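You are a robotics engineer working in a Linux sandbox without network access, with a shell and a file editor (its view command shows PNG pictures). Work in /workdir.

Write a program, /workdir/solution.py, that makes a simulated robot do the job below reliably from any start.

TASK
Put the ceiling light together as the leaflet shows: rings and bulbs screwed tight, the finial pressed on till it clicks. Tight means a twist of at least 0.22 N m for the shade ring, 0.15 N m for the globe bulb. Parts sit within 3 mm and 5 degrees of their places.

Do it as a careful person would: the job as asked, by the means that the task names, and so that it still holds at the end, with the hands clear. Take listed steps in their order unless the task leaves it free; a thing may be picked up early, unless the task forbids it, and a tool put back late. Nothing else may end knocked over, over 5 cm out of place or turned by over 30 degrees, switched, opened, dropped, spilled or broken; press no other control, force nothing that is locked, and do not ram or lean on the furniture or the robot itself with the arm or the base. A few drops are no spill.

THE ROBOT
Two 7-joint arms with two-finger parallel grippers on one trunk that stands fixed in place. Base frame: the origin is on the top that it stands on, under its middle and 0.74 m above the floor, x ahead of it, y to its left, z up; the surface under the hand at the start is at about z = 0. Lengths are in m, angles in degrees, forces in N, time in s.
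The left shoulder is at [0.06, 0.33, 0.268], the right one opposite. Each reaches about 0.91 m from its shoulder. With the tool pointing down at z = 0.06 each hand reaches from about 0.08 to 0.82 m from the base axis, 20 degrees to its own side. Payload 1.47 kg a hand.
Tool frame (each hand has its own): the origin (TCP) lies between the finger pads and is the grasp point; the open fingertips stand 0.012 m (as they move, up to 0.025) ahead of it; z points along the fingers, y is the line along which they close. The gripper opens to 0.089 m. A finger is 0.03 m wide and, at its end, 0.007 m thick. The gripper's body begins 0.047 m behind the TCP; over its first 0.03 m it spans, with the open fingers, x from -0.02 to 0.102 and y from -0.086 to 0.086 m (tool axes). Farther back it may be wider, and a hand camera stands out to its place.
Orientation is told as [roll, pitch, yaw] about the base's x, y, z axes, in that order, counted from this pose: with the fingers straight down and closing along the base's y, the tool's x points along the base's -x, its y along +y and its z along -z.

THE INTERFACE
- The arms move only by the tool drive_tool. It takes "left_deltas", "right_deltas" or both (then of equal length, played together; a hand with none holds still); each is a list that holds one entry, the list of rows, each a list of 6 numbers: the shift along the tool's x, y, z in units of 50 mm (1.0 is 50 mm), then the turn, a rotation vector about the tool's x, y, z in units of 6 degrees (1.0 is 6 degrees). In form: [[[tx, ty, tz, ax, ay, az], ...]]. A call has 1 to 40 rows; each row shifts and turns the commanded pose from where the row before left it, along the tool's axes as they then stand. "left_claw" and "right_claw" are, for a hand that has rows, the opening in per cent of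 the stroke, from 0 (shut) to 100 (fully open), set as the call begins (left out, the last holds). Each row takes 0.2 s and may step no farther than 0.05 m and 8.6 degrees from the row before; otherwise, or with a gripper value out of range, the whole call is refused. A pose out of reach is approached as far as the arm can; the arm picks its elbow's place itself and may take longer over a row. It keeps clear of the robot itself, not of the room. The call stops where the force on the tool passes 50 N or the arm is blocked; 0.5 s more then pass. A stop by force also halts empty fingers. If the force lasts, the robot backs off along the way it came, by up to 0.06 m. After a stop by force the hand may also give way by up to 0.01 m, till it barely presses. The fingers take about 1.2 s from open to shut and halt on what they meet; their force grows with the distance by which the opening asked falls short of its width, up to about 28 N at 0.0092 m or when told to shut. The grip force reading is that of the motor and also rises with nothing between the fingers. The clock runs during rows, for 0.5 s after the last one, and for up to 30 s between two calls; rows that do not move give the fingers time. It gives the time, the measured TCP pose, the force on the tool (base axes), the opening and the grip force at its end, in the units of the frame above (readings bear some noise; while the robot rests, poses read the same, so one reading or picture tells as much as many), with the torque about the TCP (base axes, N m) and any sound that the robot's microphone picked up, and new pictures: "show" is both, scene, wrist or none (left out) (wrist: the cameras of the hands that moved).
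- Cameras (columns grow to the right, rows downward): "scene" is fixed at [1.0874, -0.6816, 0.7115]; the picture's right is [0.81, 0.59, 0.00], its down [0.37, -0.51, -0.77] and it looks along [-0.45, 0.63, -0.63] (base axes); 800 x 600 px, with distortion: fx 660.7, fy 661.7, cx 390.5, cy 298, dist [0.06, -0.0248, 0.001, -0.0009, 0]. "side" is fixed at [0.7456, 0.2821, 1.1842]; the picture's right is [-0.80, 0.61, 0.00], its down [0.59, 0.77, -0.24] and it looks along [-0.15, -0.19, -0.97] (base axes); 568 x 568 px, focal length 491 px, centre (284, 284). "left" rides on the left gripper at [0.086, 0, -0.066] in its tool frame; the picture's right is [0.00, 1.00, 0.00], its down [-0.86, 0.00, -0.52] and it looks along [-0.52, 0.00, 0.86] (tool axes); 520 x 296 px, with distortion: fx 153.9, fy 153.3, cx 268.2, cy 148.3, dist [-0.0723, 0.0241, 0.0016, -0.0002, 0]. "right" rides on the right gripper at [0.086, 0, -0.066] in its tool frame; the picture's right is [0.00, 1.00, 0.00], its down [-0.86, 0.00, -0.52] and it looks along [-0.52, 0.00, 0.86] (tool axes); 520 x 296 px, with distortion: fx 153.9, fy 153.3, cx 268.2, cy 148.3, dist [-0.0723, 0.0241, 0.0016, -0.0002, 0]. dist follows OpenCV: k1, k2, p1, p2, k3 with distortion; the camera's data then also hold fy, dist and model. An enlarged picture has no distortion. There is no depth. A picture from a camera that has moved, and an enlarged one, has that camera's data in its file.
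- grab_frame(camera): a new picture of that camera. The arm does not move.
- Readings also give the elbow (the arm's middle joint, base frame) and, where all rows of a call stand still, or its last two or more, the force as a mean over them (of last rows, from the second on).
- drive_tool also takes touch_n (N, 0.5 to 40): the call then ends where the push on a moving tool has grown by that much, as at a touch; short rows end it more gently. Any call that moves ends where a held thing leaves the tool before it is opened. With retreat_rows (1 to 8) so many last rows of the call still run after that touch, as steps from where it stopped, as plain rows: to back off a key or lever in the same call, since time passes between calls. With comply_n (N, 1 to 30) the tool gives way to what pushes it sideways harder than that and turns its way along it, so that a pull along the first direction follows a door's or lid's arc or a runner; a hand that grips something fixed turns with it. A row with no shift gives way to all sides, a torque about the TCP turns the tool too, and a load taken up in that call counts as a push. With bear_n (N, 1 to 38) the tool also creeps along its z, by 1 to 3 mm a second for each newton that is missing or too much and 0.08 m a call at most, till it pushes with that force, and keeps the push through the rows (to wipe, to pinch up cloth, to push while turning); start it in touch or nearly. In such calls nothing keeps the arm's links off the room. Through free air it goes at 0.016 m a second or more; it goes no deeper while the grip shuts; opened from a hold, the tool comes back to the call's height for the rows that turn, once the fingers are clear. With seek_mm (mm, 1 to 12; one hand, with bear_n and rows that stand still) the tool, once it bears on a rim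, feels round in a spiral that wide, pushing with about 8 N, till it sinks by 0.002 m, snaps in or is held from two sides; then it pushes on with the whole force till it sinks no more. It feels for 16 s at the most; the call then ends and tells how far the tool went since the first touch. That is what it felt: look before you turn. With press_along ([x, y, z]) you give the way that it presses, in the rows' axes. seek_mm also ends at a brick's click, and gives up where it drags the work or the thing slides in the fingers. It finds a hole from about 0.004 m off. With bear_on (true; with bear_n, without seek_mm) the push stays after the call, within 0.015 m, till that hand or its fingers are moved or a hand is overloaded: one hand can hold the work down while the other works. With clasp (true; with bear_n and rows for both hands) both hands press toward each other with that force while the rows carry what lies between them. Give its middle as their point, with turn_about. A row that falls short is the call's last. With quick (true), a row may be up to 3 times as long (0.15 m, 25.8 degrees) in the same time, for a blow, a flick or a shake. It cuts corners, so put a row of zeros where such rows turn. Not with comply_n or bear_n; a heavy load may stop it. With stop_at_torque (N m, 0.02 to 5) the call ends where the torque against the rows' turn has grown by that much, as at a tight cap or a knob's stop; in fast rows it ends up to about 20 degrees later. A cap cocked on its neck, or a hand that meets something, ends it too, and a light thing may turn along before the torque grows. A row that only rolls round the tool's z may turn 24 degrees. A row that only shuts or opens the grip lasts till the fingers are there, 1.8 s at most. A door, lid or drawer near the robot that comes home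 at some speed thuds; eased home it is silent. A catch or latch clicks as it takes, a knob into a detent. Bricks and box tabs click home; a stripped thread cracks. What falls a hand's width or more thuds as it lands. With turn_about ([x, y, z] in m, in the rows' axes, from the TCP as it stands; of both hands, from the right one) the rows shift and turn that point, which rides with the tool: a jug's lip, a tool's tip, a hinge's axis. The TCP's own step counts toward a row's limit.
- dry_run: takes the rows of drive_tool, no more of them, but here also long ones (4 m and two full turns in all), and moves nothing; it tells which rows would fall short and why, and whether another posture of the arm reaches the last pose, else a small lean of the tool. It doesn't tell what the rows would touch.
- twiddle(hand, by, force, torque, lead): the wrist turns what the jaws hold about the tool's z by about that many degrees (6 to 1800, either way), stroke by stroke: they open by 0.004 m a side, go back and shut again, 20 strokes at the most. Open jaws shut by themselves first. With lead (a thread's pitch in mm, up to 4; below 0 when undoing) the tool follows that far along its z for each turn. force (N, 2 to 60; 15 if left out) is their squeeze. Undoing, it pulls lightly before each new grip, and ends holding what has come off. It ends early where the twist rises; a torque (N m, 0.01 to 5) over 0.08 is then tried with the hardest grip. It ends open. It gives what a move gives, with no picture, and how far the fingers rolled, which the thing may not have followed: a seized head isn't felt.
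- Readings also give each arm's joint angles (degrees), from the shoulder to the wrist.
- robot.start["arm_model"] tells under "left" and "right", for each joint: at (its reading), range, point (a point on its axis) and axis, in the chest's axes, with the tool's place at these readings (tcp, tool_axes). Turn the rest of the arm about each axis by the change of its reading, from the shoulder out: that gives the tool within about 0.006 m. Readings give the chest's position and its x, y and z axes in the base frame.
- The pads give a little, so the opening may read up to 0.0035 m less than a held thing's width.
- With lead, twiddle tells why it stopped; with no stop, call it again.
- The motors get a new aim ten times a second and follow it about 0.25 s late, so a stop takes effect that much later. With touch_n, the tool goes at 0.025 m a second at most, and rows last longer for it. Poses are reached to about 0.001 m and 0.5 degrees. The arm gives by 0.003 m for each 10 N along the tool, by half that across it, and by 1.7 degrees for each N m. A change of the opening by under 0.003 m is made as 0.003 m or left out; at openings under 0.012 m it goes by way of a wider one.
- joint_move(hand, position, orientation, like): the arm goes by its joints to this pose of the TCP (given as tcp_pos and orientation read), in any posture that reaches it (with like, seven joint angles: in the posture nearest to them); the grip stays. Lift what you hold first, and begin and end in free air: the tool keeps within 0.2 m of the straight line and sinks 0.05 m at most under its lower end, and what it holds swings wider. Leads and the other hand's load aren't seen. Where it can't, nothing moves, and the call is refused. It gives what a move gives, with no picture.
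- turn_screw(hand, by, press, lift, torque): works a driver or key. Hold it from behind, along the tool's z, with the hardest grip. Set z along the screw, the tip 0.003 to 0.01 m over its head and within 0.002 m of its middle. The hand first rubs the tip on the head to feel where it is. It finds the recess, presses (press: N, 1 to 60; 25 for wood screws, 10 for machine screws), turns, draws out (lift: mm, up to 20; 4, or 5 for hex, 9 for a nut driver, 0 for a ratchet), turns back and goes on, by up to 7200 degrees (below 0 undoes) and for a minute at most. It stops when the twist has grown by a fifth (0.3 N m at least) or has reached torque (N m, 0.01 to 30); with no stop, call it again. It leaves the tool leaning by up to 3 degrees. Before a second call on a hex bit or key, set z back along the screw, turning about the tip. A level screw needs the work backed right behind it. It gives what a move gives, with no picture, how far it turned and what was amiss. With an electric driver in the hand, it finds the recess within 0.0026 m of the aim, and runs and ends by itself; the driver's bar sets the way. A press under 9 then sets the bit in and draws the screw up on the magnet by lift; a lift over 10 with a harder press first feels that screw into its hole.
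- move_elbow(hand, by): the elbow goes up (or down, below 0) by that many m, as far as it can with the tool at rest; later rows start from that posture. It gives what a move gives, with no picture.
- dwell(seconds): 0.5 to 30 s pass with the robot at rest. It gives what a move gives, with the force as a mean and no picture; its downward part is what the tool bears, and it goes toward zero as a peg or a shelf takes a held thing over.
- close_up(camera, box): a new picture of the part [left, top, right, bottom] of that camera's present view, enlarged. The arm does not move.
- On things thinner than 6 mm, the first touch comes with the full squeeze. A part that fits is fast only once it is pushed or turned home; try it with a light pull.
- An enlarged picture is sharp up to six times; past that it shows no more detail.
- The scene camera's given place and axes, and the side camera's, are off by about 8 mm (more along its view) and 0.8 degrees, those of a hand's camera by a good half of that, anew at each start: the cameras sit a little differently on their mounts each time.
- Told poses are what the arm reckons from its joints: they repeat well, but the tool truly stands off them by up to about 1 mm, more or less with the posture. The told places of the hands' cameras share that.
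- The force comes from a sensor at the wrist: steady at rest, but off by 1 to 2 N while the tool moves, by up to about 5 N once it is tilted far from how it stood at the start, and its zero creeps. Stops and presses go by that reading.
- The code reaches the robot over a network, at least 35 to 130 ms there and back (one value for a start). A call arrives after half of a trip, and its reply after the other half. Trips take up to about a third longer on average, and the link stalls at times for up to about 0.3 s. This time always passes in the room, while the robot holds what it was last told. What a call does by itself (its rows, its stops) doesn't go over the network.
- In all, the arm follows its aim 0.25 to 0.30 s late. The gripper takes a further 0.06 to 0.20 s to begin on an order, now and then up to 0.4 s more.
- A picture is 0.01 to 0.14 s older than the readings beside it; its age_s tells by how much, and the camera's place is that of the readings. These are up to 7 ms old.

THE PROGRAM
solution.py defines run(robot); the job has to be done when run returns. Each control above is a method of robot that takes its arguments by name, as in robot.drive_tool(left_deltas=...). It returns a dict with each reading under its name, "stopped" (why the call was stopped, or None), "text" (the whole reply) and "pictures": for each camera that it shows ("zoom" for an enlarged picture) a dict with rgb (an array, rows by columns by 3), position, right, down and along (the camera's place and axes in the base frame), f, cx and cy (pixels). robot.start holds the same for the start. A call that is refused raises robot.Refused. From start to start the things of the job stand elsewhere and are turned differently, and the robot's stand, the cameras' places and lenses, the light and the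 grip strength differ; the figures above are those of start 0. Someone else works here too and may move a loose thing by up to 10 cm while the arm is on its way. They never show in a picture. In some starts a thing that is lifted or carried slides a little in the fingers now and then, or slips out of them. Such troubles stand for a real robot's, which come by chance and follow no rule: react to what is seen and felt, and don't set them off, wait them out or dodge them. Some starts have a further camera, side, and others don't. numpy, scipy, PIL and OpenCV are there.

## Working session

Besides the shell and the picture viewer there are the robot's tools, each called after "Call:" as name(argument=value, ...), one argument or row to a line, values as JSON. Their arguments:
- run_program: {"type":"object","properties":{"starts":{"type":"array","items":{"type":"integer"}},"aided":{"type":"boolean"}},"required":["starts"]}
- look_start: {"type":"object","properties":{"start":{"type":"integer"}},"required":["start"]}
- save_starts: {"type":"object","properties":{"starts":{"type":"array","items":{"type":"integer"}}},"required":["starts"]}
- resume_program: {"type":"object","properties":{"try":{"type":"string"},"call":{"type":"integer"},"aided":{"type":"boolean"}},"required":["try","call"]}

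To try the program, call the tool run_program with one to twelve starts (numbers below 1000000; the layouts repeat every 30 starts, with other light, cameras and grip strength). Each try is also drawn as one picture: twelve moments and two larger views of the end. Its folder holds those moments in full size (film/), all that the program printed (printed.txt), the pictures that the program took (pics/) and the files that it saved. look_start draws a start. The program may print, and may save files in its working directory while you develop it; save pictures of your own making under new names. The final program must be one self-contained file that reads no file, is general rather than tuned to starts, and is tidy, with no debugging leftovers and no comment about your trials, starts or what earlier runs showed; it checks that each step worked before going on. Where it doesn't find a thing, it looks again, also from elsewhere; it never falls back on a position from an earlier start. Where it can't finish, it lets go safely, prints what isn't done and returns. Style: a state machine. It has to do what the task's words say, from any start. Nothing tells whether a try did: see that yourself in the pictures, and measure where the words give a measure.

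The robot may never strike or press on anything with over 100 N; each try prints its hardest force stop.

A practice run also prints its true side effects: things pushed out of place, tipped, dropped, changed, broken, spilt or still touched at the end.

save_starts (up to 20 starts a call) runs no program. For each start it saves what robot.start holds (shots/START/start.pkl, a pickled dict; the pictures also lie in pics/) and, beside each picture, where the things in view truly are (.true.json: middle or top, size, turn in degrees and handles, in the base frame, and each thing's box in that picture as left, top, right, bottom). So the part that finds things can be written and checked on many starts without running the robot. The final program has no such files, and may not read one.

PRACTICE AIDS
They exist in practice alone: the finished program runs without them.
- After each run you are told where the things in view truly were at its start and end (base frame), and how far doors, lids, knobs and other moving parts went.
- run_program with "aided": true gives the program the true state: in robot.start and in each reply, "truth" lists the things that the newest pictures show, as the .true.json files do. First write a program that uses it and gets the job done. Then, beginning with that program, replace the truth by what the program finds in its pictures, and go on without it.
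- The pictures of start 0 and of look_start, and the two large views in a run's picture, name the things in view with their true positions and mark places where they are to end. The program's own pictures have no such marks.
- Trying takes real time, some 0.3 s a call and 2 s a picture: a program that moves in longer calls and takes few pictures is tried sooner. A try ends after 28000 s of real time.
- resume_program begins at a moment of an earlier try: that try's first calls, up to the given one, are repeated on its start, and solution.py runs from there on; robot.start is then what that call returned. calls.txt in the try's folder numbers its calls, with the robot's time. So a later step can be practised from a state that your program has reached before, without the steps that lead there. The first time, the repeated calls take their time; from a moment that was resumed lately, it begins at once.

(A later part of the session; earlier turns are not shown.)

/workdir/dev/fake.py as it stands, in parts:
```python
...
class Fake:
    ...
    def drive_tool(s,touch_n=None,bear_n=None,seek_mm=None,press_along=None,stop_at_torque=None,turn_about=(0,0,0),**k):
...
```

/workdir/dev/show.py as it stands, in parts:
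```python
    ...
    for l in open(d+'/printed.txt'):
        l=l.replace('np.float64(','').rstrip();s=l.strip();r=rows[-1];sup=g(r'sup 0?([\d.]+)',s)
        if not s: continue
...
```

```bash
cd /workdir && cat > dev/raw.py <<'EOF'
import sys,pickle,numpy as np
log=pickle.load(open(f'/workdir/runs/{sys.argv[1]}/log.pkl','rb'))
for rng in sys.argv[2:]:
    a,b=map(int,rng.split('-'))
    for i in range(a,min(b+1,len(log))):
        n,k,r=log[i]
        if n in('close_up','start'): continue
        if isinstance(r,str): print(i,n,r);continue
        h=k.get('hand') or ('left' if 'left_deltas' in k else 'right' if 'right_deltas' in k else h)
        d=np.array(k[h+'_deltas'][0]) if n=='drive_tool' else None
        s=f"{len(d)}r {','.join(f'{x:.0f}' if abs(x)>5 else f'{x:.1f}' if abs(x)>.05 else '0' for x in d.sum(0)*[50,50,50,6,6,6])}" if d is not None else n
        ex=[x for x in r['text'].split('\n') if x.startswith(('stopped','heard','the '))]
        f=lambda v,m=1,p=1:','.join(f'{x*m:.{p}f}' for x in v)
        print(i,f"{r['time']:.0f}s",s,*[f"{a.split('_')[-1 if 'claw' in a else 0]}={b:.2g}" for a,b in k.items() if isinstance(b,(int,float))],'| p',f(r[h+'_tcp_pos'],1000),'o',f(r[h+'_orientation']),'F',f(r[h+'_ft_force']),'T',f(r[h+'_ft_torque'],1,2),'w',f"{r[h+'_grip_width']*1000:.1f}",*[x[:18]+'..'+x.split(':',1)[-1][:34] for x in ex])
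    print()
EOF
python3 dev/raw.py 015_start0 442-446 399-420; python3 dev/raw.py 015_start1 489-500 449-470; grep -E "tighten" runs/015_start[0-3]/printed.txt | sed 's/np.float64//g' | cut -c15-
```

```text
442 670s 4r 6,3.9,13,-0.1,0.7,-0.2 | p 599.5,-56.9,159.8 o -20.0,-26.7,164.7 F 0.2,0.4,-0.5 T -0.04,0.02,0.03 w 44.4
443 673s 11r 10,7,18,0,0,0 touch=4 | p 599.5,-56.6,138.3 o -20.0,-26.7,164.8 F 0.1,0.4,-0.5 T -0.02,0.02,0.02 w 44.4
444 674s 1r 0,0,0,0,0,0 claw=63 | p 599.4,-56.6,138.3 o -20.5,-26.4,164.9 F 0.2,0.5,-0.3 T -0.04,0.03,0.02 w 57.0
445 676s 5r -29,-20,-54,0,0,0 | p 599.3,-56.7,203.0 o -20.1,-26.5,164.7 F 0.0,0.4,-0.3 T -0.03,0.01,0.01 w 57.0

400 594s 4r 1.3,-0.3,15,0,-0.5,0 | p 597.9,111.5,161.5 o 0.2,-0.8,-45.2 F -0.4,-0.1,-0.9 T 0.01,-0.06,0.02 w 43.3
401 597s 12r 0.3,0,22,0,0,0 touch=4 | p 598.0,111.3,143.0 o 0.1,-0.8,-45.2 F -0.6,-0.4,-0.7 T 0.03,-0.02,0.02 w 43.3 stopped in row 10 .. the force on the tool changed by 
402 606s 38r 0,0,0,4.8,-0.4,317 bear=4 stop=0.094 | p 598.7,110.6,139.8 o 0.1,-1.1,-2.5 F -0.4,1.5,2.6 T 0.02,0.03,0.04 w 43.3
403 608s 1r 0,0,0,0,0,0 claw=62 | p 598.7,110.6,139.7 o 0.1,-1.1,-2.5 F -0.3,-0.3,-0.6 T 0.04,-0.04,0.01 w 54.8
404 609s 2r -0.7,-0.1,-1.6,0.1,1.1,0 | p 599.0,110.6,139.6 o -0.1,0.0,-2.5 F -0.4,-0.4,-0.8 T 0.05,-0.05,0.01 w 54.8
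405 610s 2r -0.3,-0.1,-1.8,-0.1,0,0 | p 599.3,109.9,140.8 o -0.1,0.0,-2.5 F -0.1,-0.1,-0.6 T 0.00,-0.01,0.01 w 54.8
406 613s 14r 0,0,0,0,0,-303 | p 598.9,110.3,140.6 o -0.2,-0.1,-59.8 F 0.0,-0.2,-0.3 T 0.02,-0.01,0.01 w 54.8
407 615s 1r 0,0,0,0,0,0 claw=0 | p 599.3,110.4,141.0 o -0.1,0.3,-59.8 F 1.9,0.8,-0.3 T 0.00,-0.07,-0.02 w 44.8
408 622s 19r 0,0,0,0,0,302 bear=4 stop=0.094 | p 599.6,110.5,138.2 o 0.0,-0.1,-2.3 F -0.6,2.4,4.3 T 0.00,-0.02,0.04 w 44.8
409 623s 1r 0,0,0,0,0,0 claw=62 | p 599.6,110.6,138.1 o 0.0,-0.1,-2.3 F -0.6,-0.3,-0.7 T 0.04,-0.08,0.00 w 54.8
410 624s 2r 0.3,0,-0.4,0,0.1,0 | p 598.9,110.1,136.0 o 0.1,0.6,-2.3 F -0.4,-0.1,-0.5 T 0.01,-0.04,0.00 w 54.8
411 625s 2r -0.4,0.4,-2.6,0.1,-0.6,0 | p 599.2,109.9,139.0 o 0.0,-0.1,-2.2 F -0.4,0.0,-0.7 T -0.01,-0.06,0.00 w 54.8
412 629s 14r 0,0,0,0,0,-304 | p 599.5,110.4,138.5 o 0.1,-0.3,-58.8 F -0.2,0.0,-0.5 T -0.01,-0.03,0.01 w 54.8
413 630s 1r 0,0,0,0,0,0 claw=0 | p 599.5,110.5,138.7 o 0.1,-0.3,-58.9 F -0.2,0.0,-0.2 T 0.00,-0.04,-0.01 w 44.4
414 633s 19r 0,0,0,0,0,302 bear=4 stop=0.094 | p 599.2,110.7,137.9 o 0.2,0.3,-141.9 F -0.5,-0.3,-0.4 T 0.03,-0.06,-0.09 w 44.4 stopped in row 7 (.. the torque grew by the amount ask
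415 634s 3r 0,0,0,0,0,2.0 | p 599.2,110.7,137.9 o 0.2,0.3,-143.5 F -0.3,-0.5,-0.6 T 0.03,-0.02,0.18 w 44.4
416 635s 3r 0,0,0,0,0,2.0 | p 599.2,110.7,137.9 o 0.2,0.3,-145.5 F -0.3,0.0,-0.5 T -0.04,-0.02,0.19 w 44.4
417 636s 3r 0,0,0,0,0,2.0 | p 599.2,110.8,137.9 o 0.2,0.3,-147.6 F 0.1,0.0,-0.7 T -0.02,0.01,0.21 w 44.4
418 638s 1r 0,0,0,0,0,0 claw=63 | p 599.1,110.8,137.8 o 0.2,0.3,-147.8 F -0.1,-0.1,-0.5 T 0.01,-0.01,0.00 w 57.0
419 639s 5r 0.3,0.2,-57,0,0,0 | p 598.7,110.5,195.7 o 0.2,0.3,-147.8 F -0.4,0.2,-0.9 T -0.02,-0.05,0.00 w 57.0

490 728s 4r 0.7,-0.6,14,0.1,-0.8,0 | p 455.6,-18.6,162.2 o -0.6,-0.6,-60.0 F -0.4,-0.5,-0.2 T 0.07,-0.05,-0.01 w 43.3
491 731s 12r 0.3,0.3,22,0,0,0 touch=4 | p 455.7,-18.7,139.8 o -0.6,-0.6,-60.0 F -0.3,0.1,-0.6 T -0.02,-0.04,-0.01 w 43.3
492 739s 39r 0,0,0,4.2,4.0,322 bear=4 stop=0.094 | p 455.9,-18.8,136.2 o -0.8,-1.0,-22.5 F -0.6,-0.2,3.2 T -0.01,-0.07,0.00 w 43.3
493 741s 1r 0,0,0,0,0,0 claw=62 | p 455.9,-18.2,133.1 o -0.7,-0.8,-22.2 F -0.5,0.1,0.0 T -0.02,-0.06,-0.01 w 54.2
494 742s 2r 1.2,0.2,-3.7,-0.7,0.8,0 | p 454.6,-17.2,137.3 o 0.1,-0.2,-22.1 F -0.2,-0.1,-0.4 T 0.01,-0.02,-0.01 w 54.2
495 745s 14r 0,0,0,0,0,-308 | p 454.6,-17.3,137.3 o -0.1,0.0,-73.9 F -0.4,-0.7,-0.5 T 0.10,-0.04,-0.02 w 54.2
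496 747s 1r 0,0,0,0,0,0 claw=0 | p 455.0,-18.0,137.4 o -0.2,0.0,-74.3 F -0.3,-0.3,-0.6 T 0.04,-0.02,-0.01 w 44.5
497 752s 20r 0,0,0,0,0,309 bear=4 stop=0.094 | p 455.1,-18.1,137.5 o 0.0,0.0,-23.2 F -1.6,0.3,5.4 T 0.06,-0.01,-0.01 w 44.5
498 754s 1r 0,0,0,0,0,0 claw=62 | p 454.9,-18.0,137.4 o 0.1,0.0,-23.4 F -0.3,-0.4,-0.4 T 0.06,-0.04,-0.01 w 55.0
499 755s 2r 0.5,0.4,0.6,0,0,0 | p 454.5,-16.9,134.3 o 0.0,0.0,-22.9 F -0.2,-0.2,-0.4 T 0.04,-0.02,-0.01 w 55.0
500 756s 2r -0.5,-0.5,-2.6,0,0,0.3 | p 455.0,-18.0,136.5 o 0.1,0.0,-22.9 F -0.4,-0.1,-0.2 T 0.01,-0.06,-0.01 w 55.0

449 654s 4r -0.2,-1.3,15,0,-0.6,0 | p 597.6,60.5,162.6 o 0.1,-0.6,-45.1 F -0.7,-0.1,-0.8 T 0.02,-0.10,-0.01 w 43.3
450 656s 12r 0.3,0,22,0,0,0 touch=4 | p 597.7,60.1,144.0 o 0.0,-0.5,-45.1 F -0.7,-0.1,0.0 T 0.00,-0.08,0.00 w 43.3 stopped in row 11 .. the force on the tool changed by 
451 669s 39r 0,0,0,4.0,0.6,322 bear=4 stop=0.094 | p 598.1,60.3,140.6 o 0.0,-0.6,-7.0 F -1.3,0.6,3.0 T 0.02,0.04,0.02 w 43.3
452 671s 1r 0,0,0,0,0,0 claw=62 | p 598.1,60.3,140.6 o 0.0,-0.7,-7.0 F -0.2,-0.1,-0.6 T 0.01,-0.02,-0.01 w 55.0
453 672s 2r 1.1,0.3,-0.5,0,0.6,0 | p 597.1,60.9,139.5 o -0.2,-0.2,-7.0 F -0.6,-0.4,-0.6 T 0.05,-0.07,-0.01 w 55.0
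454 673s 2r 0,-0.2,-1.6,-0.2,0.2,0 | p 597.1,61.1,140.8 o -0.2,-0.2,-7.0 F -0.2,-0.2,-0.7 T 0.03,-0.01,-0.01 w 55.0
455 676s 14r 0,0,0,0,0,-301 | p 596.7,60.7,140.6 o -0.2,0.1,-65.8 F -0.4,-0.1,-0.5 T 0.01,-0.04,-0.01 w 55.0
456 678s 1r 0,0,0,0,0,0 claw=0 | p 597.4,61.2,140.9 o -0.2,0.1,-65.8 F 0.0,-0.1,-0.1 T 0.02,-0.04,-0.01 w 44.9
457 685s 19r 0,0,0,0,0,301 bear=4 stop=0.094 | p 597.0,60.7,137.7 o -0.2,-0.1,-6.7 F -1.4,1.1,3.3 T 0.01,-0.02,0.02 w 44.9
458 686s 1r 0,0,0,0,0,0 claw=62 | p 596.9,60.5,135.8 o 0.3,0.1,-6.8 F -0.4,-0.3,-0.1 T 0.05,-0.05,-0.01 w 55.0
459 687s 2r -0.1,0.2,-2.1,0.3,-0.1,0 | p 597.0,60.7,137.8 o -0.2,-0.1,-6.8 F -0.2,-0.3,-0.3 T 0.05,-0.01,-0.02 w 55.0
460 690s 14r 0,0,0,0,0,-302 | p 597.2,61.2,137.6 o -0.2,-0.3,-63.9 F -0.6,-0.2,-0.2 T 0.04,-0.07,-0.01 w 55.0
461 692s 1r 0,0,0,0,0,0 claw=0 | p 597.6,61.1,137.9 o -0.1,-0.3,-64.3 F -0.2,-0.4,-0.3 T 0.06,-0.04,-0.02 w 44.5
462 694s 19r 0,0,0,0,0,300 bear=4 stop=0.094 | p 597.9,60.5,137.2 o -0.1,-0.2,-140.6 F 0.0,0.3,0.1 T 0.01,0.02,-0.11 w 44.5 stopped in row 6 (.. the torque grew by the amount ask
463 696s 3r 0,0,0,0,0,2.0 | p 597.9,60.5,137.2 o -0.1,-0.2,-142.1 F 0.0,-0.1,-0.2 T 0.02,0.00,0.11 w 44.5
464 697s 3r 0,0,0,0,0,2.0 | p 598.0,60.5,137.2 o -0.1,-0.2,-144.2 F -0.7,-0.7,-0.4 T 0.07,-0.06,0.13 w 44.5
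465 698s 3r 0,0,0,0,0,2.0 | p 598.0,60.5,137.2 o -0.1,-0.2,-146.1 F -0.8,-0.5,-0.6 T 0.02,-0.08,0.15 w 44.5
466 699s 3r 0,0,0,0,0,2.0 | p 598.0,60.5,137.1 o -0.1,-0.2,-148.1 F -0.1,-0.5,-0.5 T 0.03,0.02,0.16 w 44.5
467 700s 3r 0,0,0,0,0,2.0 | p 598.0,60.5,137.1 o -0.1,-0.2,-150.0 F -0.5,-0.6,-0.2 T 0.07,-0.05,0.20 w 44.5
468 702s 1r 0,0,0,0,0,0 claw=63 | p 598.0,60.5,137.1 o -0.1,-0.2,-150.5 F -0.4,-0.4,-0.3 T 0.05,-0.05,-0.01 w 56.9
469 703s 5r -0.2,-0.1,-58,0,0,0 | p 597.3,60.8,195.1 o -0.1,-0.2,-150.5 F -0.7,-0.3,-0.4 T 0.04,-0.09,-0.01 w 56.9

0/printed.txt:   tighten True [0.35] z 0.0971
0/printed.txt:   tighten True [0.06, 0.07, 0.16, 0.2, 0.29, 0.3, 0.64] z 0.0987
0/printed.txt:   tighten True [0.27, 0.38] z 0.0975
0/printed.txt:   tighten True [0.18, 0.19, 0.21] z 0.1379
1/printed.txt:   tighten True [0.63] z 0.0967
1/printed.txt:   tighten True [0.25, 0.33] z 0.0979
1/printed.txt:   tighten True [-0.04, -0.02, 0.03, 0.04, 0.11, 0.23, 0.31] z 0.0967
1/printed.txt:   tighten True [0.11, 0.13, 0.15, 0.16, 0.2] z 0.1371
2/printed.txt:   tighten True [-0.02, 0.0, 0.11, 0.15, 0.13, 0.18, 0.27, 0.49] z 0.0978
2/printed.txt:   tighten True [-0.03, 0.03, 0.01, 0.14, 0.11, 0.2, 0.36] z 0.0975
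2/printed.txt:   tighten True [0.06, 0.3] z 0.0967
2/printed.txt:   tighten True [0.16, 0.19, 0.21, 0.22, 0.26] z 0.1375
2/printed.txt:   tighten True [0.18, 0.18, 0.2] z 0.1393
2/printed.txt:   tighten True [0.16, 0.13, 0.17, 0.2] z 0.1387
3/printed.txt:   tighten True [0.33] z 0.0982
3/printed.txt:   tighten True [0.09, 0.08, 0.14, 0.31, 0.06, 0.65] z 0.0962
3/printed.txt:   tighten True [0.2, 0.1, 0.54] z 0.098
3/printed.txt:   tighten True [0.14, 0.14, 0.18, 0.21, 0.23] z 0.1379
3/printed.txt:   tighten True [0.2, 0.18, 0.22, 0.22, 0.27] z 0.1378
3/printed.txt:   tighten True [0.14, 0.16, 0.18, 0.18, 0.21] z 0.1379
```

```bash
cd /workdir && python3 dev/raw.py 015_start1 150-215 | cut -c1-200; python3 - <<'EOF'
import pickle
log=pickle.load(open('/workdir/runs/015_start1/log.pkl','rb'))
for i in range(160,170):
    if 'bear_n' in log[i][1]: print(log[i][2]['text'][:900]);break
for i in range(150,155):
    if 'touch_n' in log[i][1]: print(log[i][2]['stopped'], [k for k in log[i][2]])
EOF
```

```text
151 209s 4r -0.1,-0.1,15,0.1,0.8,0 | p 550.1,-20.4,160.7 o -0.1,0.2,-119.6 F -0.5,-0.2,-0.2 T 0.02,-0.07,0.00 w 21.5
152 211s 11r -0.1,0.1,18,0,0,0 touch=4 | p 550.5,-19.8,147.4 o -0.1,0.2,-119.6 F -0.8,0.0,0.2 T 0.00,-0.08,0.00 w 21.5 stopped in row 10 .. the force on the tool changed by 
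153 212s 1r 0,0,0,0,0,0 claw=38 | p 550.5,-19.8,147.4 o -0.1,0.2,-119.6 F -0.7,-0.2,-0.3 T 0.03,-0.10,0.00 w 32.8
154 214s 5r 0.2,-0.1,-48,0,0,0 | p 550.5,-19.8,195.1 o -0.1,0.2,-119.6 F -0.4,-0.4,0.0 T 0.05,-0.06,0.00 w 32.8
158 215s joint_move | p 549.9,-18.6,201.6 o 0.1,-0.2,-120.1 F -0.6,-0.4,0.1 T 0.07,-0.08,0.00 w 32.8
162 217s 1r 0,0,0,0,0,0 claw=0 | p 549.9,-18.6,201.3 o 0.1,-0.2,-120.1 F -0.4,-0.6,0.0 T 0.09,-0.05,0.00 w 0.0
163 218s 2r 0,-0.2,16,0,0,0 | p 549.5,-19.2,185.6 o 0.1,-0.2,-120.1 F -0.2,-0.2,0.0 T 0.04,-0.02,-0.01 w 0.0
164 220s 9r 0,0,18,0,0,0 touch=4 | p 549.8,-18.8,172.6 o 0.1,-0.2,-120.1 F -0.6,0.0,0.5 T 0.00,-0.05,0.00 w 0.0 stopped in row 8 (.. the force on the tool changed by 
165 222s 8r 0,0,0,0,0,0 bear=16 | p 552.0,-21.2,171.9 o 1.1,-0.3,-120.1 F -1.7,-0.1,15.6 T 0.02,-0.06,0.00 w 0.0
166 225s 8r 0,0,0,0,0,0 bear=28 | p 552.7,-22.0,171.6 o 1.3,-0.4,-120.2 F -6.8,2.7,27.0 T 0.13,0.09,0.01 w 0.0
167 227s 8r 0,0,0,0,0,0 bear=38 | p 553.1,-22.5,171.7 o 1.7,-0.4,-120.2 F -9.9,5.1,37.9 T 0.19,0.17,0.01 w 0.0
168 228s 3r -0.2,0.7,-24,0,0,0 | p 550.9,-19.9,172.4 o 0.5,-0.2,-120.1 F -2.0,1.1,7.5 T -0.02,-0.04,-0.01 w 0.0
169 231s 1r 0,0,0,0,0,0 claw=1e+02 | p 550.8,-19.8,172.0 o 0.5,-0.2,-120.1 F -0.3,0.0,0.0 T 0.00,-0.03,-0.01 w 88.9
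173 232s 3r -0.1,0.2,-23,0,0,0 | p 549.7,-19.5,189.3 o 0.1,0.2,-120.1 F -0.3,-0.2,-0.1 T 0.03,-0.05,-0.01 w 88.9
174 233s joint_move | p 549.4,-19.0,200.5 o 0.1,0.2,-120.1 F 0.1,-0.3,-0.1 T 0.05,0.02,-0.01 w 88.9
178 236s 1r 0,0,0,0,0,0 claw=0 | p 549.5,-19.2,201.2 o 0.1,0.2,-120.1 F 0.2,0.0,-0.4 T 0.01,0.03,-0.01 w 0.0
179 236s 2r -0.2,0.4,16,0,0,0 | p 549.7,-19.5,185.2 o 0.1,0.2,-120.1 F -0.3,0.0,-0.5 T 0.00,-0.05,-0.01 w 0.0
180 239s 9r 0,0,18,0,0,0 touch=4 | p 550.3,-19.5,172.5 o 0.1,0.2,-120.1 F -0.2,-0.2,0.7 T 0.04,0.00,0.00 w 0.0 stopped in row 9 (.. the force on the tool changed by 
181 241s 8r 0,0,0,0,0,0 bear=16 | p 552.4,-21.2,172.2 o 1.0,0.0,-120.2 F -1.8,0.2,15.9 T 0.08,0.02,0.00 w 0.0
182 243s 8r 0,0,0,0,0,0 bear=28 | p 553.3,-22.6,171.9 o 1.4,0.0,-120.2 F -5.3,2.5,27.9 T 0.15,0.13,-0.01 w 0.0
183 246s 8r 0,0,0,0,0,0 bear=38 | p 553.5,-23.1,171.8 o 1.5,0.0,-120.2 F -10.5,6.0,38.0 T 0.29,0.23,0.00 w 0.0
184 247s 3r 0,0.6,-24,0,0,0 | p 551.7,-20.2,172.4 o 0.2,0.0,-120.1 F -1.5,0.8,7.9 T 0.06,-0.01,0.00 w 0.0
185 249s 1r 0,0,0,0,0,0 claw=1e+02 | p 551.0,-20.0,171.8 o 0.1,0.1,-120.1 F -0.3,-0.6,-0.6 T 0.10,-0.05,0.00 w 88.9
189 251s 3r 0,0.1,-23,0,0,0 | p 550.2,-19.4,188.8 o 0.1,0.1,-120.2 F -0.8,-0.1,-0.3 T 0.03,-0.12,0.00 w 88.9
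190 252s joint_move | p 550.0,-19.1,200.9 o 0.1,0.0,-120.1 F -0.5,-0.2,-0.2 T 0.04,-0.07,-0.01 w 88.9
194 254s 1r 0,0,0,0,0,0 claw=0 | p 550.1,-19.1,201.1 o 0.1,0.0,-120.1 F -0.4,-0.3,0.1 T 0.05,-0.05,0.00 w 0.0
195 255s 2r -0.1,0.2,16,0,0,0 | p 550.6,-19.4,185.6 o 0.1,0.1,-120.2 F -0.4,0.1,-0.3 T -0.01,-0.06,0.00 w 0.0
196 258s 9r 0,0,18,0,0,0 touch=4 | p 550.8,-19.8,172.6 o 0.1,0.1,-120.2 F -0.5,-0.4,0.9 T 0.08,-0.06,0.00 w 0.0 stopped in row 9 (.. the force on the tool changed by 
197 260s 8r 0,0,0,0,0,0 bear=16 | p 553.1,-21.6,172.0 o 1.0,0.0,-120.2 F -2.0,0.8,16.0 T 0.09,-0.01,0.00 w 0.0
198 262s 8r 0,0,0,0,0,0 bear=28 | p 553.6,-22.2,171.9 o 1.3,-0.1,-120.2 F -5.3,3.0,27.8 T 0.11,0.13,0.00 w 0.0
199 264s 8r 0,0,0,0,0,0 bear=38 | p 553.8,-22.5,171.8 o 1.4,-0.1,-120.2 F -10.2,6.5,37.8 T 0.21,0.27,-0.02 w 0.0
200 266s 3r 0,0.6,-24,0,0,0 | p 553.2,-21.1,171.5 o 0.5,-0.1,-120.2 F 3.3,-2.7,5.0 T 0.07,-0.07,-0.01 w 0.0 heard: snap.. snap
201 268s 1r 0,0,0,0,0,0 claw=1e+02 | p 553.0,-21.0,171.1 o 0.5,-0.1,-120.2 F -0.1,-0.4,-0.4 T 0.06,-0.02,0.00 w 88.9
205 270s 3r 0,0.2,-24,0,0,0 | p 550.9,-19.6,189.5 o -0.2,-0.1,-120.2 F -0.4,-0.3,-0.3 T 0.06,-0.05,-0.01 w 88.9
206 271s joint_move | p 550.2,-19.1,200.8 o -0.2,-0.1,-120.2 F -0.7,-0.1,-0.3 T 0.03,-0.09,-0.01 w 88.9
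210 273s 1r 0,0,0,0,0,0 claw=0 | p 550.1,-19.1,201.2 o -0.2,-0.1,-120.2 F -0.3,-0.3,-0.2 T 0.05,-0.04,0.00 w 0.0
211 274s 2r -0.5,0.1,16,0,0,0 | p 549.7,-19.8,185.3 o -0.3,-0.1,-120.2 F -0.4,-0.6,-0.5 T 0.09,-0.06,0.00 w 0.0
212 277s 9r 0,0,18,0,0,0 touch=4 | p 549.8,-19.9,171.4 o -0.3,-0.1,-120.2 F -1.0,0.1,0.7 T 0.03,-0.10,0.00 w 0.0 stopped in row 9 (.. the force on the tool changed by 
213 278s 3r 0,-0.1,-24,0,0,0 | p 549.6,-19.8,194.6 o -0.2,-0.1,-120.2 F -0.3,-0.5,-0.6 T 0.08,-0.04,0.00 w 0.0
214 280s 1r 0,0,0,0,0,0 claw=1e+02 | p 550.1,-19.5,195.4 o -0.1,0.1,-120.2 F -0.4,-0.6,-0.3 T 0.10,-0.06,0.00 w 88.9

time: 222.5
left_tcp_pos: [0.552, -0.0212, 0.1719]
left_orientation: [1.1, -0.3, -120.1]
left_ft_force: [-1.7, -0.1, 15.6]
left_mean force: [-2.02, 0.15, 12.99]
left_ft_torque: [0.02, -0.06, 0.0]
left_grip_width: 0.0
left_grasp_force: 21.9
left_joint angles: [35.4, 27.9, 0.1, 89.0, 0.2, 62.1, 95.2]
left_elbow: [0.2089, 0.2238, 0.5032]
right_tcp_pos: [0.5002, -0.4803, 0.3006]
right_orientation: [0.0, 0.2, 90.0]
right_ft_force: [0.0, -0.1, -0.2]
right_mean force: [0.16, 0.09, -0.13]
right_ft_torque: [0.02, 0.01, 0.0]
right_grip_width: 0.03
right_grasp_force: 0.1
right_joint angles: [-13.5, -2.8, -5.1, 108.2, -0.5, 74.6, 71.5]
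right_elbow: [0.096, -0.3431, 0.563]
left joints allow a turn about the tool's z of: [300.0, -90.0]
chest position: [-0.0001, -0.0001, 0.268]
chest axes: [[1.0, 0.0, 0.0003], [0.0, 1.0, 0.0], [-0.0003, 0.0, 1.0]]
stopped in row 10 (left hand): the force on the tool changed by as much as was asked; the commanded pose now lies on the row's line, as far along as the tool got ['stopped', 'text', 'time', 'left_tcp_pos', 'left_orientation', 'left_ft_force', 'left_ft_torque', 'left_grip_width', 'left_grasp_force', 'left_joint angles', 'left_elbow', 'right_tcp_pos', 'right_orientation', 'right_ft_force', 'right_ft_torque', 'right_grip_width', 'right_grasp_force', 'right_joint angles', 'right_elbow', "left joints allow a turn about the tool's z of", 'chest position', 'chest axes', 'stopped in row 10 (left hand)', 'truth', 'pictures']
```

```bash
cd /workdir && for s in 0 1 2 3; do grep -E "PICK globe|checked|load" runs/015_start$s/printed.txt | sed -n '/PICK globe/,$p' | head -n 20 | sed -E 's/ at \[[^]]*\]//; s/cost.*//; s/ +/ /g' | cut -c1-110 | head -n $([ $s -lt 2 ] && echo 8 || echo 20); echo; done; python3 dev/raw.py 015_start0 162-168 | cut -c1-150; python3 dev/raw.py 015_start2 160-165 | cut -c1-150; python3 dev/raw.py 015_start3 159-165 | cut -c1-150; tail -n 12 runs/012_start0/printed.txt | cut -c1-200 | head -n 6
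```

```text
== PICK globe bulb left [565.5 234.9 50.1] tilt 1 
 load [ 0.1 0.1 10.3] slant 0.3 w 0.0433 err [ 0.4 -0.4 1.4] tilt 0.4/0 sup 0.87
 load [-1.1 0.4 10.4] slant 0.9 w 0.0433 err [ 0.4 -0.2 1.3] tilt 0.6/1 sup 0.86
 checked err [-0.6 -0.4 0.1] tilt 2.6/0 off [-0.3 0.8 0.1] sup 0.88 fastened True fitted 12
== PICK globe bulb right [431.1 211.4 31.3] tilt 78 
 load [ 0.3 0.1 10.7] slant 33.4 w 0.0444 err [-1. -0.4 0.3] tilt 79.3/78 sup 0.85
 load [1.1 0.1 9.5] slant 32.7 w 0.0444 err [ 0.5 -0.7 1.9] tilt 0.8/1 sup 0.78
 checked err [ 1.4 -0.9 2. ] tilt 1.0/0 off [ 0.1 -1.4 0.3] sup 0.90 fastened False fitted 12

== PICK globe bulb left [565.1 186.4 50. ] tilt 0 
 load [ 0.4 -0.7 11.3] slant 0.2 w 0.0433 err [0.7 0.8 1.4] tilt 0.2/0 sup 0.86
 load [ 0.7 -0.1 11.5] slant 0.7 w 0.0433 err [-0.1 0.2 1.2] tilt 0.7/0 sup 0.88
 checked err [-0.7 0.6 0.3] tilt 0.7/0 off [0.4 0.5 0.2] sup 0.85 fastened True fitted 12
== PICK globe bulb left [464.5 186.6 50. ] tilt 0 
 load [ 1.2 -1.4 11.1] slant 0.6 w 0.0433 err [-0.1 1. 0.9] tilt 0.4/1 sup 0.87
 load [ 1.3 -0.2 11.6] slant 1.0 w 0.0433 err [-0.4 0.6 0.8] tilt 0.7/0 sup 0.86
 checked err [-0.3 0.7 0.8] tilt 1.6/0 off [-0.3 0.5 -0.5] sup 0.76 fastened False fitted 12

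== PICK globe bulb left [664.7 235.3 50. ] tilt 0 
 load [ 0.4 1.5 10.5] slant 1.2 w 0.0432 err [-1.2 -0.3 1.3] tilt 0.8/1 sup 0.77
 load [ 1.5 0.9 10.2] slant 1.4 w 0.0432 err [0.5 1.8 1.3] tilt 0.6/0 sup 0.84
 checked err [-0.9 0.3 -0.2] tilt 3.3/0 off [-0.1 0.9 -0.2] sup 0.84 fastened True fitted 12
== PICK globe bulb left [423.9 293.4 31.3] tilt 78 
 load [-0.7 0.6 9.7] slant 51.0 w 0.0445 err [ 1. -0.6 0.5] tilt 79.2/79 sup 0.49
 load [-1.9 1.5 8.4] slant 49.4 w 0.0445 err [-2. 0.6 1.6] tilt 1.4/0 sup 0.86
 checked err [-2.4 1. 0.8] tilt 0.4/0 off [-0.3 0.2 7.7] sup 0.86 fastened False fitted 12
== PICK globe bulb left [596.6 113. 116.8] tilt 0 
 load [ 0.6 1.4 11.6] slant 0.1 w 0.0432 err [-2.1 -0.4 1.9] tilt 0.1/0 sup 0.71
 checked err [-0.4 1.4 -0.5] tilt 3.5/0 off [-0.5 1.6 -0.7] sup 0.84 fastened True fitted 13
== PICK globe bulb right [436.3 209.6 31.3] tilt 78 
 load [-4.8 0.3 15.2] slant 39.3 w 0.0445 err [-2. 0.3 0.6] tilt 78.9/78 sup 0.79
 load [-4.1 0.3 15.5] slant 39.4 w 0.0445 err [ 0.2 -0.7 1.4] tilt 0.1/0 sup 0.83
 checked err [-0.2 -0.6 1.3] tilt 0.2/0 off [ 0.1 -0.1 7.8] sup 0.84 fastened False fitted 13
== PICK globe bulb right [596.8 -51.6 117.3] tilt 0 
 load [-0.1 0.2 12.1] slant 0.1 w 0.0435 err [-0.8 -0. 1.7] tilt 0.1/0 sup 0.76
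 checked err [ 0.4 0.2 -1.2] tilt 3.8/0 off [ 0.3 -1.5 -1.8] sup 0.64 fastened True fitted 14

== PICK globe bulb left [665.2 234.8 50.1] tilt 0 
 load [-0.3 0.3 11.8] slant 0.5 w 0.0432 err [ 0.6 -0.9 1.3] tilt 0.5/0 sup 0.80
 load [-2.2 -0.1 11.8] slant 1.4 w 0.0432 err [ 0.1 -1.2 0.6] tilt 1.0/0 sup 0.56
 checked err [-0.7 -0.6 0.2] tilt 2.3/0 off [-0.2 -0.8 0.3] sup 0.77 fastened True fitted 12
== PICK globe bulb left [413.1 289.8 31.4] tilt 78 
 load [1.9 1.1 8.5] slant 38.5 w 0.0432 err [ 3.8 1.4 -0.1] tilt 78.5/78 sup 0.47
 load [-1.1 0.3 9.7] slant 41.2 w 0.0432 err [-1. 0.9 1.6] tilt 3.2/0 sup 0.46
 checked err [-1.3 -0.3 0.7] tilt 0.4/0 off [-0.1 -0. 7.8] sup 0.86 fastened False fitted 12
== PICK globe bulb right [593.7 -53.3 116.7] tilt 0 
 load [-2.2 0.3 13.5] slant 0.5 w 0.0432 err [-2.9 2.3 1.2] tilt 0.5/0 sup 0.63
 checked err [-0.4 0.9 0.6] tilt 3.7/0 off [-0.5 -1.3 0.2] sup 0.80 fastened True fitted 13
== PICK globe bulb left [605.3 255.2 31.3] tilt 78 
 load [ 2.5 -2.6 14.6] slant 49.0 w 0.0453 err [-2.5 2.5 1.6] tilt 74.8/79 sup 0.40
 load [ 1. 0.4 15.8] slant 52.0 w 0.0453 err [-0.5 -1.3 0.4] tilt 3.7/4 sup 0.56
 checked err [ 1.1 -2.2 1.3] tilt 0.5/0 off [0.5 0.9 8.5] sup 0.81 fastened False fitted 13
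== PICK globe bulb left [599.1 107.8 117.3] tilt 0 
 load [ 0.4 0.6 11.1] slant 6.9 w 0.0437 err [-0.1 -0.3 1.7] tilt 0.8/1 sup 0.58
 load [-0.5 -0.4 11.8] slant 6.3 w 0.0437 err [-0.3 -0.7 1.1] tilt 0.5/0 sup 0.66
 checked err [1.4 0.2 2. ] tilt 3.6/0 off [1.4 1.7 1.5] sup 0.76 fastened True fitted 14

162 221s 1r 0,0,0,0,0,0 claw=0 | p 550.6,30.8,201.3 o -0.2,-0.1,-179.9 F 0.1,0.0,-0.9 T 0.01,0.01,0.00 w 0.0
163 222s 2r -0.5,1.3,16,0,0,0 | p 550.1,29.5,185.1 o -0.2,-0.1,-179.9 F -0.1,-0.4,-0.4 T 0.06,-0.02,-0.01 w 0.0
164 225s 9r 0,0,18,0,0,0 touch=4 | p 550.9,29.2,172.7 o -0.2,-0.1,-179.9 F 0.0,-0.4,0.6 T 0.07,0.03,0.00 w 0.0 stopped in row 9 (.. the force on the t
165 227s 8r 0,0,0,0,0,0 bear=16 | p 551.3,28.4,171.1 o 0.0,0.3,-179.9 F -4.5,2.7,15.8 T 0.11,0.14,-0.02 w 0.0 heard: snap.. snap
166 228s 3r 0.1,0,-24,0,0,0 | p 550.1,29.9,183.5 o -0.2,0.1,-180.0 F 0.3,0.2,-0.5 T -0.03,0.03,0.00 w 0.0
167 230s 1r 0,0,0,0,0,0 claw=1e+02 | p 550.2,30.1,183.0 o -0.2,0.1,-180.0 F 0.3,0.1,-0.4 T -0.02,0.03,0.00 w 88.4

160 228s 2r 0,-0.9,16,0,0,0 | p 548.6,30.9,185.1 o -0.2,-0.1,30.2 F 0.0,0.0,0.3 T -0.01,-0.02,-0.01 w 0.0
161 231s 9r 0,0,18,0,0,0 touch=4 | p 548.7,30.8,172.7 o -0.2,-0.1,30.2 F -0.2,0.0,0.7 T 0.01,-0.02,-0.01 w 0.0 stopped in row 9 (.. the force on the t
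162 233s 8r 0,0,0,0,0,0 bear=16 | p 551.0,29.4,171.7 o -0.9,-0.4,30.2 F -3.3,1.4,16.1 T -0.03,0.05,0.00 w 0.0
163 235s 8r 0,0,0,0,0,0 bear=28 | p 551.3,29.2,171.7 o -0.9,-0.5,30.2 F -8.0,5.2,28.0 T 0.03,0.14,-0.01 w 0.0
164 238s 8r 0,0,0,0,0,0 bear=38 | p 552.0,28.8,171.8 o -1.2,-0.6,30.1 F -11.5,6.7,36.5 T 0.07,0.22,0.00 w 0.0
165 239s 3r -0.2,-0.5,-24,0,0,0 | p 549.9,30.4,171.5 o -0.3,0.0,30.2 F 1.1,-0.5,2.7 T -0.03,-0.08,-0.01 w 0.0 heard: snap.. snap

159 218s 1r 0,0,0,0,0,0 claw=0 | p 550.0,31.0,201.4 o 0.0,0.0,149.9 F -0.2,0.1,0.1 T -0.01,0.00,0.01 w 0.0
160 219s 2r 0.4,1.2,16,0,0,0 | p 549.3,29.2,185.6 o 0.0,0.0,149.9 F 0.0,0.1,0.0 T 0.00,0.02,0.00 w 0.0
161 222s 9r 0,0,18,0,0,0 touch=4 | p 549.8,29.0,173.0 o 0.0,-0.1,149.9 F -0.1,0.4,0.9 T -0.02,0.05,0.00 w 0.0 stopped in row 9 (.. the force on the to
162 224s 8r 0,0,0,0,0,0 bear=16 | p 550.6,28.6,171.6 o 0.0,0.5,149.9 F -4.5,2.6,17.1 T 0.06,0.13,0.02 w 0.0 heard: snap.. snap
163 225s 3r 0.2,0,-24,0,0,0 | p 549.8,29.4,183.9 o -0.2,0.0,149.9 F 0.2,0.2,-0.1 T -0.01,0.04,0.00 w 0.0
164 227s 1r 0,0,0,0,0,0 claw=1e+02 | p 549.8,29.4,183.7 o -0.2,0.0,149.9 F 0.2,0.0,0.0 T 0.02,0.05,0.00 w 88.8

roll t 416.7 [0.597, 0.1114, 0.132] [0.3, 0.2, 157.0] F [0.8, -2.1, -0.3] T [-0.02, -0.15, 0.82] w 0.0429 25.0 q [9, 27, 15, 98, -8, 56, 4] []
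roll t 417.9 [0.597, 0.1117, 0.132] [0.3, -0.1, 153.7] F [0.6, -1.4, -0.2] T [-0.04, -0.14, 0.92] w 0.0433 25.8 q [9, 27, 15, 98, -8, 56, 1] []
roll t 419.1 [0.5972, 0.1117, 0.1319] [0.4, 0.0, 150.0] F [-0.2, -0.5, -0.9] T [-0.02, -0.02, 0.84] w 0.0437 26.1 q [8, 27, 16, 98, -8, 56, -3] []
roll t 420.3 [0.5972, 0.1119, 0.1319] [0.4, -0.3, 146.3] F [1.3, -2.0, -0.6] T [-0.1, -0.04, 0.68] w 0.0433 25.6 q [8, 28, 17, 97, -9, 57, -6] []
roll t 421.5 [0.597, 0.1125, 0.1321] [0.3, -0.1, 142.5] F [-0.2, 0.1, -0.3] T [-0.06, -0.03, 0.67] w 0.0437 25.9 q [7, 27, 17, 98, -9, 56, -10] []
roll t 422.7 [0.5968, 0.113, 0.1321] [0.4, -0.1, 138.9] F [-2.1, 1.8, -0.2] T [0.0, -0.09, 0.52] w 0.0433 25.7 q [7, 27, 18, 98, -9, 56, -13] []
```

```bash
cd /workdir && cat > dev/x0.py <<'EOF'
import numpy as np
from scipy.spatial.transform import Rotation
class X:
    def __init__(s,robot,h): s.robot,s.h,s.r=robot,h,robot.start
    def R(s): return Rotation.from_euler('xyz',s.r[s.h+'_orientation'],degrees=True).as_matrix()@np.diag([-1,1,-1.])
    def p(s): return np.array(s.r[s.h+'_tcp_pos'])*1000
    def go(s,tag,d=(0,0,0),n=1,roll=0,rest=0,**k):
        v=s.R().T@np.array(d,float)/50/n
        s.r=r=s.robot.drive_tool(**{s.h+'_deltas':[[[*map(float,v),0,0,roll/6/n]]*n+[[0]*6]*rest]},**k)
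        if tag: print(tag,s.p(),r[s.h+'_orientation'],'F',r[s.h+'_ft_force'],'Tz',r[s.h+'_ft_torque'][2],'w',r[s.h+'_grip_width'],[x[:70] for x in r['text'].split('\n') if x.startswith(('stopped','heard'))])
        return r['stopped']
    def to(s,tag,p,n=2,**k): return s.go(tag,np.array(p)-s.p(),n,**k)
EOF
cat dev/x0.py > solution.py; cat >> solution.py <<'EOF'
def run(robot):
    x=X(robot,'left')
    for dx,dy in ((0,0),(-.6,.6),(.6,.6)):
        x.to('',(455.7+dx,-18.7+dy,148),3,rest=1)
        x.go(f'slow {dx} {dy}',(0,0,-10),30,touch_n=3)
    x.to('',(455.4,-18.4,148),3,rest=1)
    x.go('turning',(0,0,-10),30,roll=120,touch_n=3)
    x.go('',(0,0,10),15,roll=-120)
    x.go('',(0,0,80),4)
    x.to('',(595.2,-102.5,228),6,rest=1)
    x.to('over',(595.2,-102.5,162),4,rest=1)
    x.go('other socket',(0,0,-23),16,touch_n=4)
    if x.p()[2]>147: x.go('seek',n=2,bear_n=7,seek_mm=4)
    x.go('turn',n=15,roll=240,bear_n=4)
EOF
```

```text
(no output)
```

Call:
resume_program(
  try="015_start1",
  call=491,
)

```text
start 1: the program ran to its end; ended at 781 s after 15 calls; force stops 0; side effects: cl bulb2 is still touched; picture: runs/016_start1/film.png
truly, at the start (base frame, m): socket sleeve middle [0.692, -0.229, 0.029], turned -52.0 degrees; enamel shade middle [0.666, -0.468, 0.026], turned 72.0 degrees; socket sleeve middle [0.588, -0.235, 0.029], turned 90.0 degrees; enamel shade middle [0.423, -0.39, 0.028], turned -171.0 degrees; socket sleeve middle [0.505, -0.26, 0.029], turned 94.0 degrees; enamel shade middle [0.467, 0.335, 0.028], turned 90.0 degrees; stem tube middle [0.425, -0.235, 0.053], turned 90.0 degrees; shade ring middle [0.577, 0.263, 0.02], turned 175.0 degrees; shade ring middle [0.652, 0.433, 0.016], turned 29.0 degrees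; shade ring middle [0.68, 0.275, 0.02], turned 90.0 degrees; globe bulb middle [0.665, 0.185, 0.05], turned 90.0 degrees; globe bulb middle [0.565, 0.185, 0.05], turned 90.0 degrees; globe bulb middle [0.465, 0.185, 0.05], turned 90.0 degrees; finial middle [0.68, 0.362, 0.029], turned 90.0 degrees; light leaflet middle [0.226, -0.033, 0.133], turned 90.0 degrees; lamp canopy middle [0.55, -0.02, 0.068], turned 90.0 degrees
truly, at the end (base frame, m): socket sleeve middle [0.456, -0.019, 0.049], turned -52.0 degrees; enamel shade middle [0.455, -0.019, 0.081], turned 158.0 degrees; socket sleeve middle [0.596, -0.102, 0.049], turned 84.0 degrees; enamel shade middle [0.596, -0.101, 0.081], turned 138.0 degrees; socket sleeve middle [0.598, 0.061, 0.049], turned 154.0 degrees; enamel shade middle [0.599, 0.061, 0.081], turned 149.0 degrees; stem tube middle [0.549, -0.02, 0.073], turned 64.0 degrees; shade ring middle [0.456, -0.019, 0.077], turned -32.0 degrees; shade ring middle [0.598, 0.061, 0.077], turned 51.0 degrees; shade ring middle [0.596, -0.102, 0.077], turned -110.0 degrees; globe bulb middle [0.665, 0.185, 0.05], turned 90.0 degrees; globe bulb middle [0.598, 0.061, 0.109], turned -63.0 degrees; globe bulb middle [0.596, -0.102, 0.114], turned -14.0 degrees; finial middle [0.55, -0.02, 0.131], turned 51.0 degrees; lamp canopy middle [0.55, -0.02, 0.068], turned 89.0 degrees; lamp work board middle [0.555, -0.02, 0.015], turned 90.0 degrees
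slow 0 0 [455.4 -18.5 139.6] [-0.6, -0.6, -60.0] F [-0.8, 0.2, -0.5] Tz -0.01 w 0.0433 []
slow -0.6 0.6 [455.2 -18.7 139.4] [-0.5, -0.6, -60.0] F [-0.2, -0.4, -0.5] Tz -0.01 w 0.0433 []
slow 0.6 0.6 [456.4 -17.9 138.7] [-0.6, -0.6, -60.0] F [-1.0, -0.7, -0.4] Tz -0.01 w 0.0433 []
turning [456.  -17.8 140.8] [0.5, -1.0, -148.0] F [-1.1, 0.0, -0.4] Tz 0.0 w 0.0433 ['stopped in row 24 (left hand): the force on the tool changed by as muc']
over [ 596.4 -102.2  164.5] [-1.2, -0.3, -27.8] F [-0.4, -0.2, -0.4] Tz 0.0 w 0.0433 []
other socket [ 597.7 -103.2  158.4] [-1.5, -0.9, -28.0] F [-0.6, 0.1, -0.6] Tz -0.01 w 0.0433 ['stopped in row 16 (left hand): the force on the tool changed by as muc']
seek [ 596.1 -102.1  145.6] [-1.4, -0.5, -28.0] F [-2.4, 1.2, -0.6] Tz -0.01 w 0.0433 ['stopped in row 2 (left hand): it sank and bears again, or is held from']
turn [ 595.8 -101.2  141. ] [0.5, 1.0, 92.0] F [-3.0, 1.4, 3.5] Tz 0.02 w 0.0433 []
```

```bash
cd /workdir; cat runs/016_start1/printed.txt
```

```text
slow 0 0 [455.4 -18.5 139.6] [-0.6, -0.6, -60.0] F [-0.8, 0.2, -0.5] Tz -0.01 w 0.0433 []
slow -0.6 0.6 [455.2 -18.7 139.4] [-0.5, -0.6, -60.0] F [-0.2, -0.4, -0.5] Tz -0.01 w 0.0433 []
slow 0.6 0.6 [456.4 -17.9 138.7] [-0.6, -0.6, -60.0] F [-1.0, -0.7, -0.4] Tz -0.01 w 0.0433 []
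turning [456.  -17.8 140.8] [0.5, -1.0, -148.0] F [-1.1, 0.0, -0.4] Tz 0.0 w 0.0433 ['stopped in row 24 (left hand): the force on the tool changed by as muc']
over [ 596.4 -102.2  164.5] [-1.2, -0.3, -27.8] F [-0.4, -0.2, -0.4] Tz 0.0 w 0.0433 []
other socket [ 597.7 -103.2  158.4] [-1.5, -0.9, -28.0] F [-0.6, 0.1, -0.6] Tz -0.01 w 0.0433 ['stopped in row 16 (left hand): the force on the tool changed by as muc']
seek [ 596.1 -102.1  145.6] [-1.4, -0.5, -28.0] F [-2.4, 1.2, -0.6] Tz -0.01 w 0.0433 ['stopped in row 2 (left hand): it sank and bears again, or is held from']
turn [ 595.8 -101.2  141. ] [0.5, 1.0, 92.0] F [-3.0, 1.4, 3.5] Tz 0.02 w 0.0433 []
```

```bash
cd /workdir && cat dev/x0.py > solution.py; cat >> solution.py <<'EOF'
def run(robot):
    x=X(robot,'left');A=[.0013,-.0002,.0116]
    for i in range(5):
        x.go('',(0,0,147-x.p()[2]),3,rest=1)
        x.go('',n=8,roll=60,turn_about=A)
        x.go(f'yaw {i}',(0,0,-8),12,touch_n=4)
    x.go('',(0,0,147-x.p()[2]),3,rest=1)
    x.go('',n=38,roll=-300,turn_about=A)
    x.go('at start',(0,0,142.3-x.p()[2]),6,rest=1)
    for i in range(3):
        x.go('turn',n=8,roll=60,turn_about=A,rest=2)
    x.go('probe',(0,0,-5),10,touch_n=4)
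EOF
```

```text
(no output)
```

Call:
resume_program(
  try="015_start1",
  call=491,
)

```text
start 1: the program ran to its end; ended at 786 s after 22 calls; force stops 0; side effects: cl bulb2 is still touched; picture: runs/017_start1/film.png
truly, at the start (base frame, m): socket sleeve middle [0.692, -0.229, 0.029], turned -52.0 degrees; enamel shade middle [0.666, -0.468, 0.026], turned 72.0 degrees; socket sleeve middle [0.588, -0.235, 0.029], turned 90.0 degrees; enamel shade middle [0.423, -0.39, 0.028], turned -171.0 degrees; socket sleeve middle [0.505, -0.26, 0.029], turned 94.0 degrees; enamel shade middle [0.467, 0.335, 0.028], turned 90.0 degrees; stem tube middle [0.425, -0.235, 0.053], turned 90.0 degrees; shade ring middle [0.577, 0.263, 0.02], turned 175.0 degrees; shade ring middle [0.652, 0.433, 0.016], turned 29.0 degrees; shade ring middle [0.68, 0.275, 0.02], turned 90.0 degrees; globe bulb middle [0.665, 0.185, 0.05], turned 90.0 degrees; globe bulb middle [0.565, 0.185, 0.05], turned 90.0 degrees; globe bulb middle [0.465, 0.185, 0.05], turned 90.0 degrees; finial middle [0.68, 0.362, 0.029], turned 90.0 degrees; light leaflet middle [0.226, -0.033, 0.133], turned 90.0 degrees; lamp canopy middle [0.55, -0.02, 0.068], turned 90.0 degrees
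truly, at the end (base frame, m): socket sleeve middle [0.456, -0.018, 0.049], turned -52.0 degrees; enamel shade middle [0.455, -0.018, 0.081], turned 157.0 degrees; socket sleeve middle [0.595, -0.102, 0.049], turned 84.0 degrees; enamel shade middle [0.595, -0.101, 0.081], turned 138.0 degrees; socket sleeve middle [0.598, 0.061, 0.049], turned 154.0 degrees; enamel shade middle [0.598, 0.061, 0.081], turned 149.0 degrees; stem tube middle [0.549, -0.02, 0.073], turned 64.0 degrees; shade ring middle [0.455, -0.019, 0.077], turned -32.0 degrees; shade ring middle [0.598, 0.06, 0.077], turned 51.0 degrees; shade ring middle [0.595, -0.102, 0.077], turned -110.0 degrees; globe bulb middle [0.665, 0.185, 0.05], turned 90.0 degrees; globe bulb middle [0.598, 0.06, 0.109], turned -64.0 degrees; globe bulb middle [0.455, -0.019, 0.111], turned 13.0 degrees; finial middle [0.549, -0.02, 0.131], turned 51.0 degrees; lamp canopy middle [0.549, -0.02, 0.068], turned 89.0 degrees; lamp work board middle [0.555, -0.02, 0.015], turned 90.0 degrees
yaw 0 [454.3 -18.7 138.8] [0.4, -0.9, -119.9] F [-0.5, 0.0, -0.3] Tz 0.0 w 0.0433 []
yaw 1 [454.  -17.8 138.9] [0.8, -0.3, -179.9] F [0.2, 0.9, -0.5] Tz 0.0 w 0.0433 []
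yaw 2 [454.3 -16.4 138.5] [0.5, 0.7, 120.1] F [0.7, -0.1, -0.1] Tz 0.0 w 0.0433 []
yaw 3 [455.6 -16.8 138.1] [-0.1, 1.1, 60.2] F [-0.4, 0.1, -0.8] Tz -0.01 w 0.0433 []
yaw 4 [456.2 -17.5 138.7] [-0.9, 0.4, 0.0] F [-0.5, -0.3, -0.7] Tz -0.01 w 0.0433 []
at start [455.3 -19.2 143.4] [-0.7, -0.8, -60.2] F [-0.4, -0.1, -0.5] Tz -0.01 w 0.0433 []
turn [454.6 -19.  143. ] [0.6, -1.0, -120.2] F [0.1, 0.3, -0.6] Tz -0.01 w 0.0433 []
turn [453.7 -17.7 142.6] [1.0, -0.3, -180.0] F [0.4, 0.5, -0.5] Tz 0.0 w 0.0433 []
turn [454.1 -17.2 143.3] [0.6, 0.7, 120.0] F [-0.1, 0.5, -0.3] Tz -0.01 w 0.0433 []
probe [454.4 -16.8 138.6] [0.7, 0.7, 120.0] F [-0.1, 0.0, -0.4] Tz -0.01 w 0.0433 []
```

```bash
cd /workdir; cat runs/017_start1/printed.txt
```

```text
yaw 0 [454.3 -18.7 138.8] [0.4, -0.9, -119.9] F [-0.5, 0.0, -0.3] Tz 0.0 w 0.0433 []
yaw 1 [454.  -17.8 138.9] [0.8, -0.3, -179.9] F [0.2, 0.9, -0.5] Tz 0.0 w 0.0433 []
yaw 2 [454.3 -16.4 138.5] [0.5, 0.7, 120.1] F [0.7, -0.1, -0.1] Tz 0.0 w 0.0433 []
yaw 3 [455.6 -16.8 138.1] [-0.1, 1.1, 60.2] F [-0.4, 0.1, -0.8] Tz -0.01 w 0.0433 []
yaw 4 [456.2 -17.5 138.7] [-0.9, 0.4, 0.0] F [-0.5, -0.3, -0.7] Tz -0.01 w 0.0433 []
at start [455.3 -19.2 143.4] [-0.7, -0.8, -60.2] F [-0.4, -0.1, -0.5] Tz -0.01 w 0.0433 []
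turn [454.6 -19.  143. ] [0.6, -1.0, -120.2] F [0.1, 0.3, -0.6] Tz -0.01 w 0.0433 []
turn [453.7 -17.7 142.6] [1.0, -0.3, -180.0] F [0.4, 0.5, -0.5] Tz 0.0 w 0.0433 []
turn [454.1 -17.2 143.3] [0.6, 0.7, 120.0] F [-0.1, 0.5, -0.3] Tz -0.01 w 0.0433 []
probe [454.4 -16.8 138.6] [0.7, 0.7, 120.0] F [-0.1, 0.0, -0.4] Tz -0.01 w 0.0433 []
```

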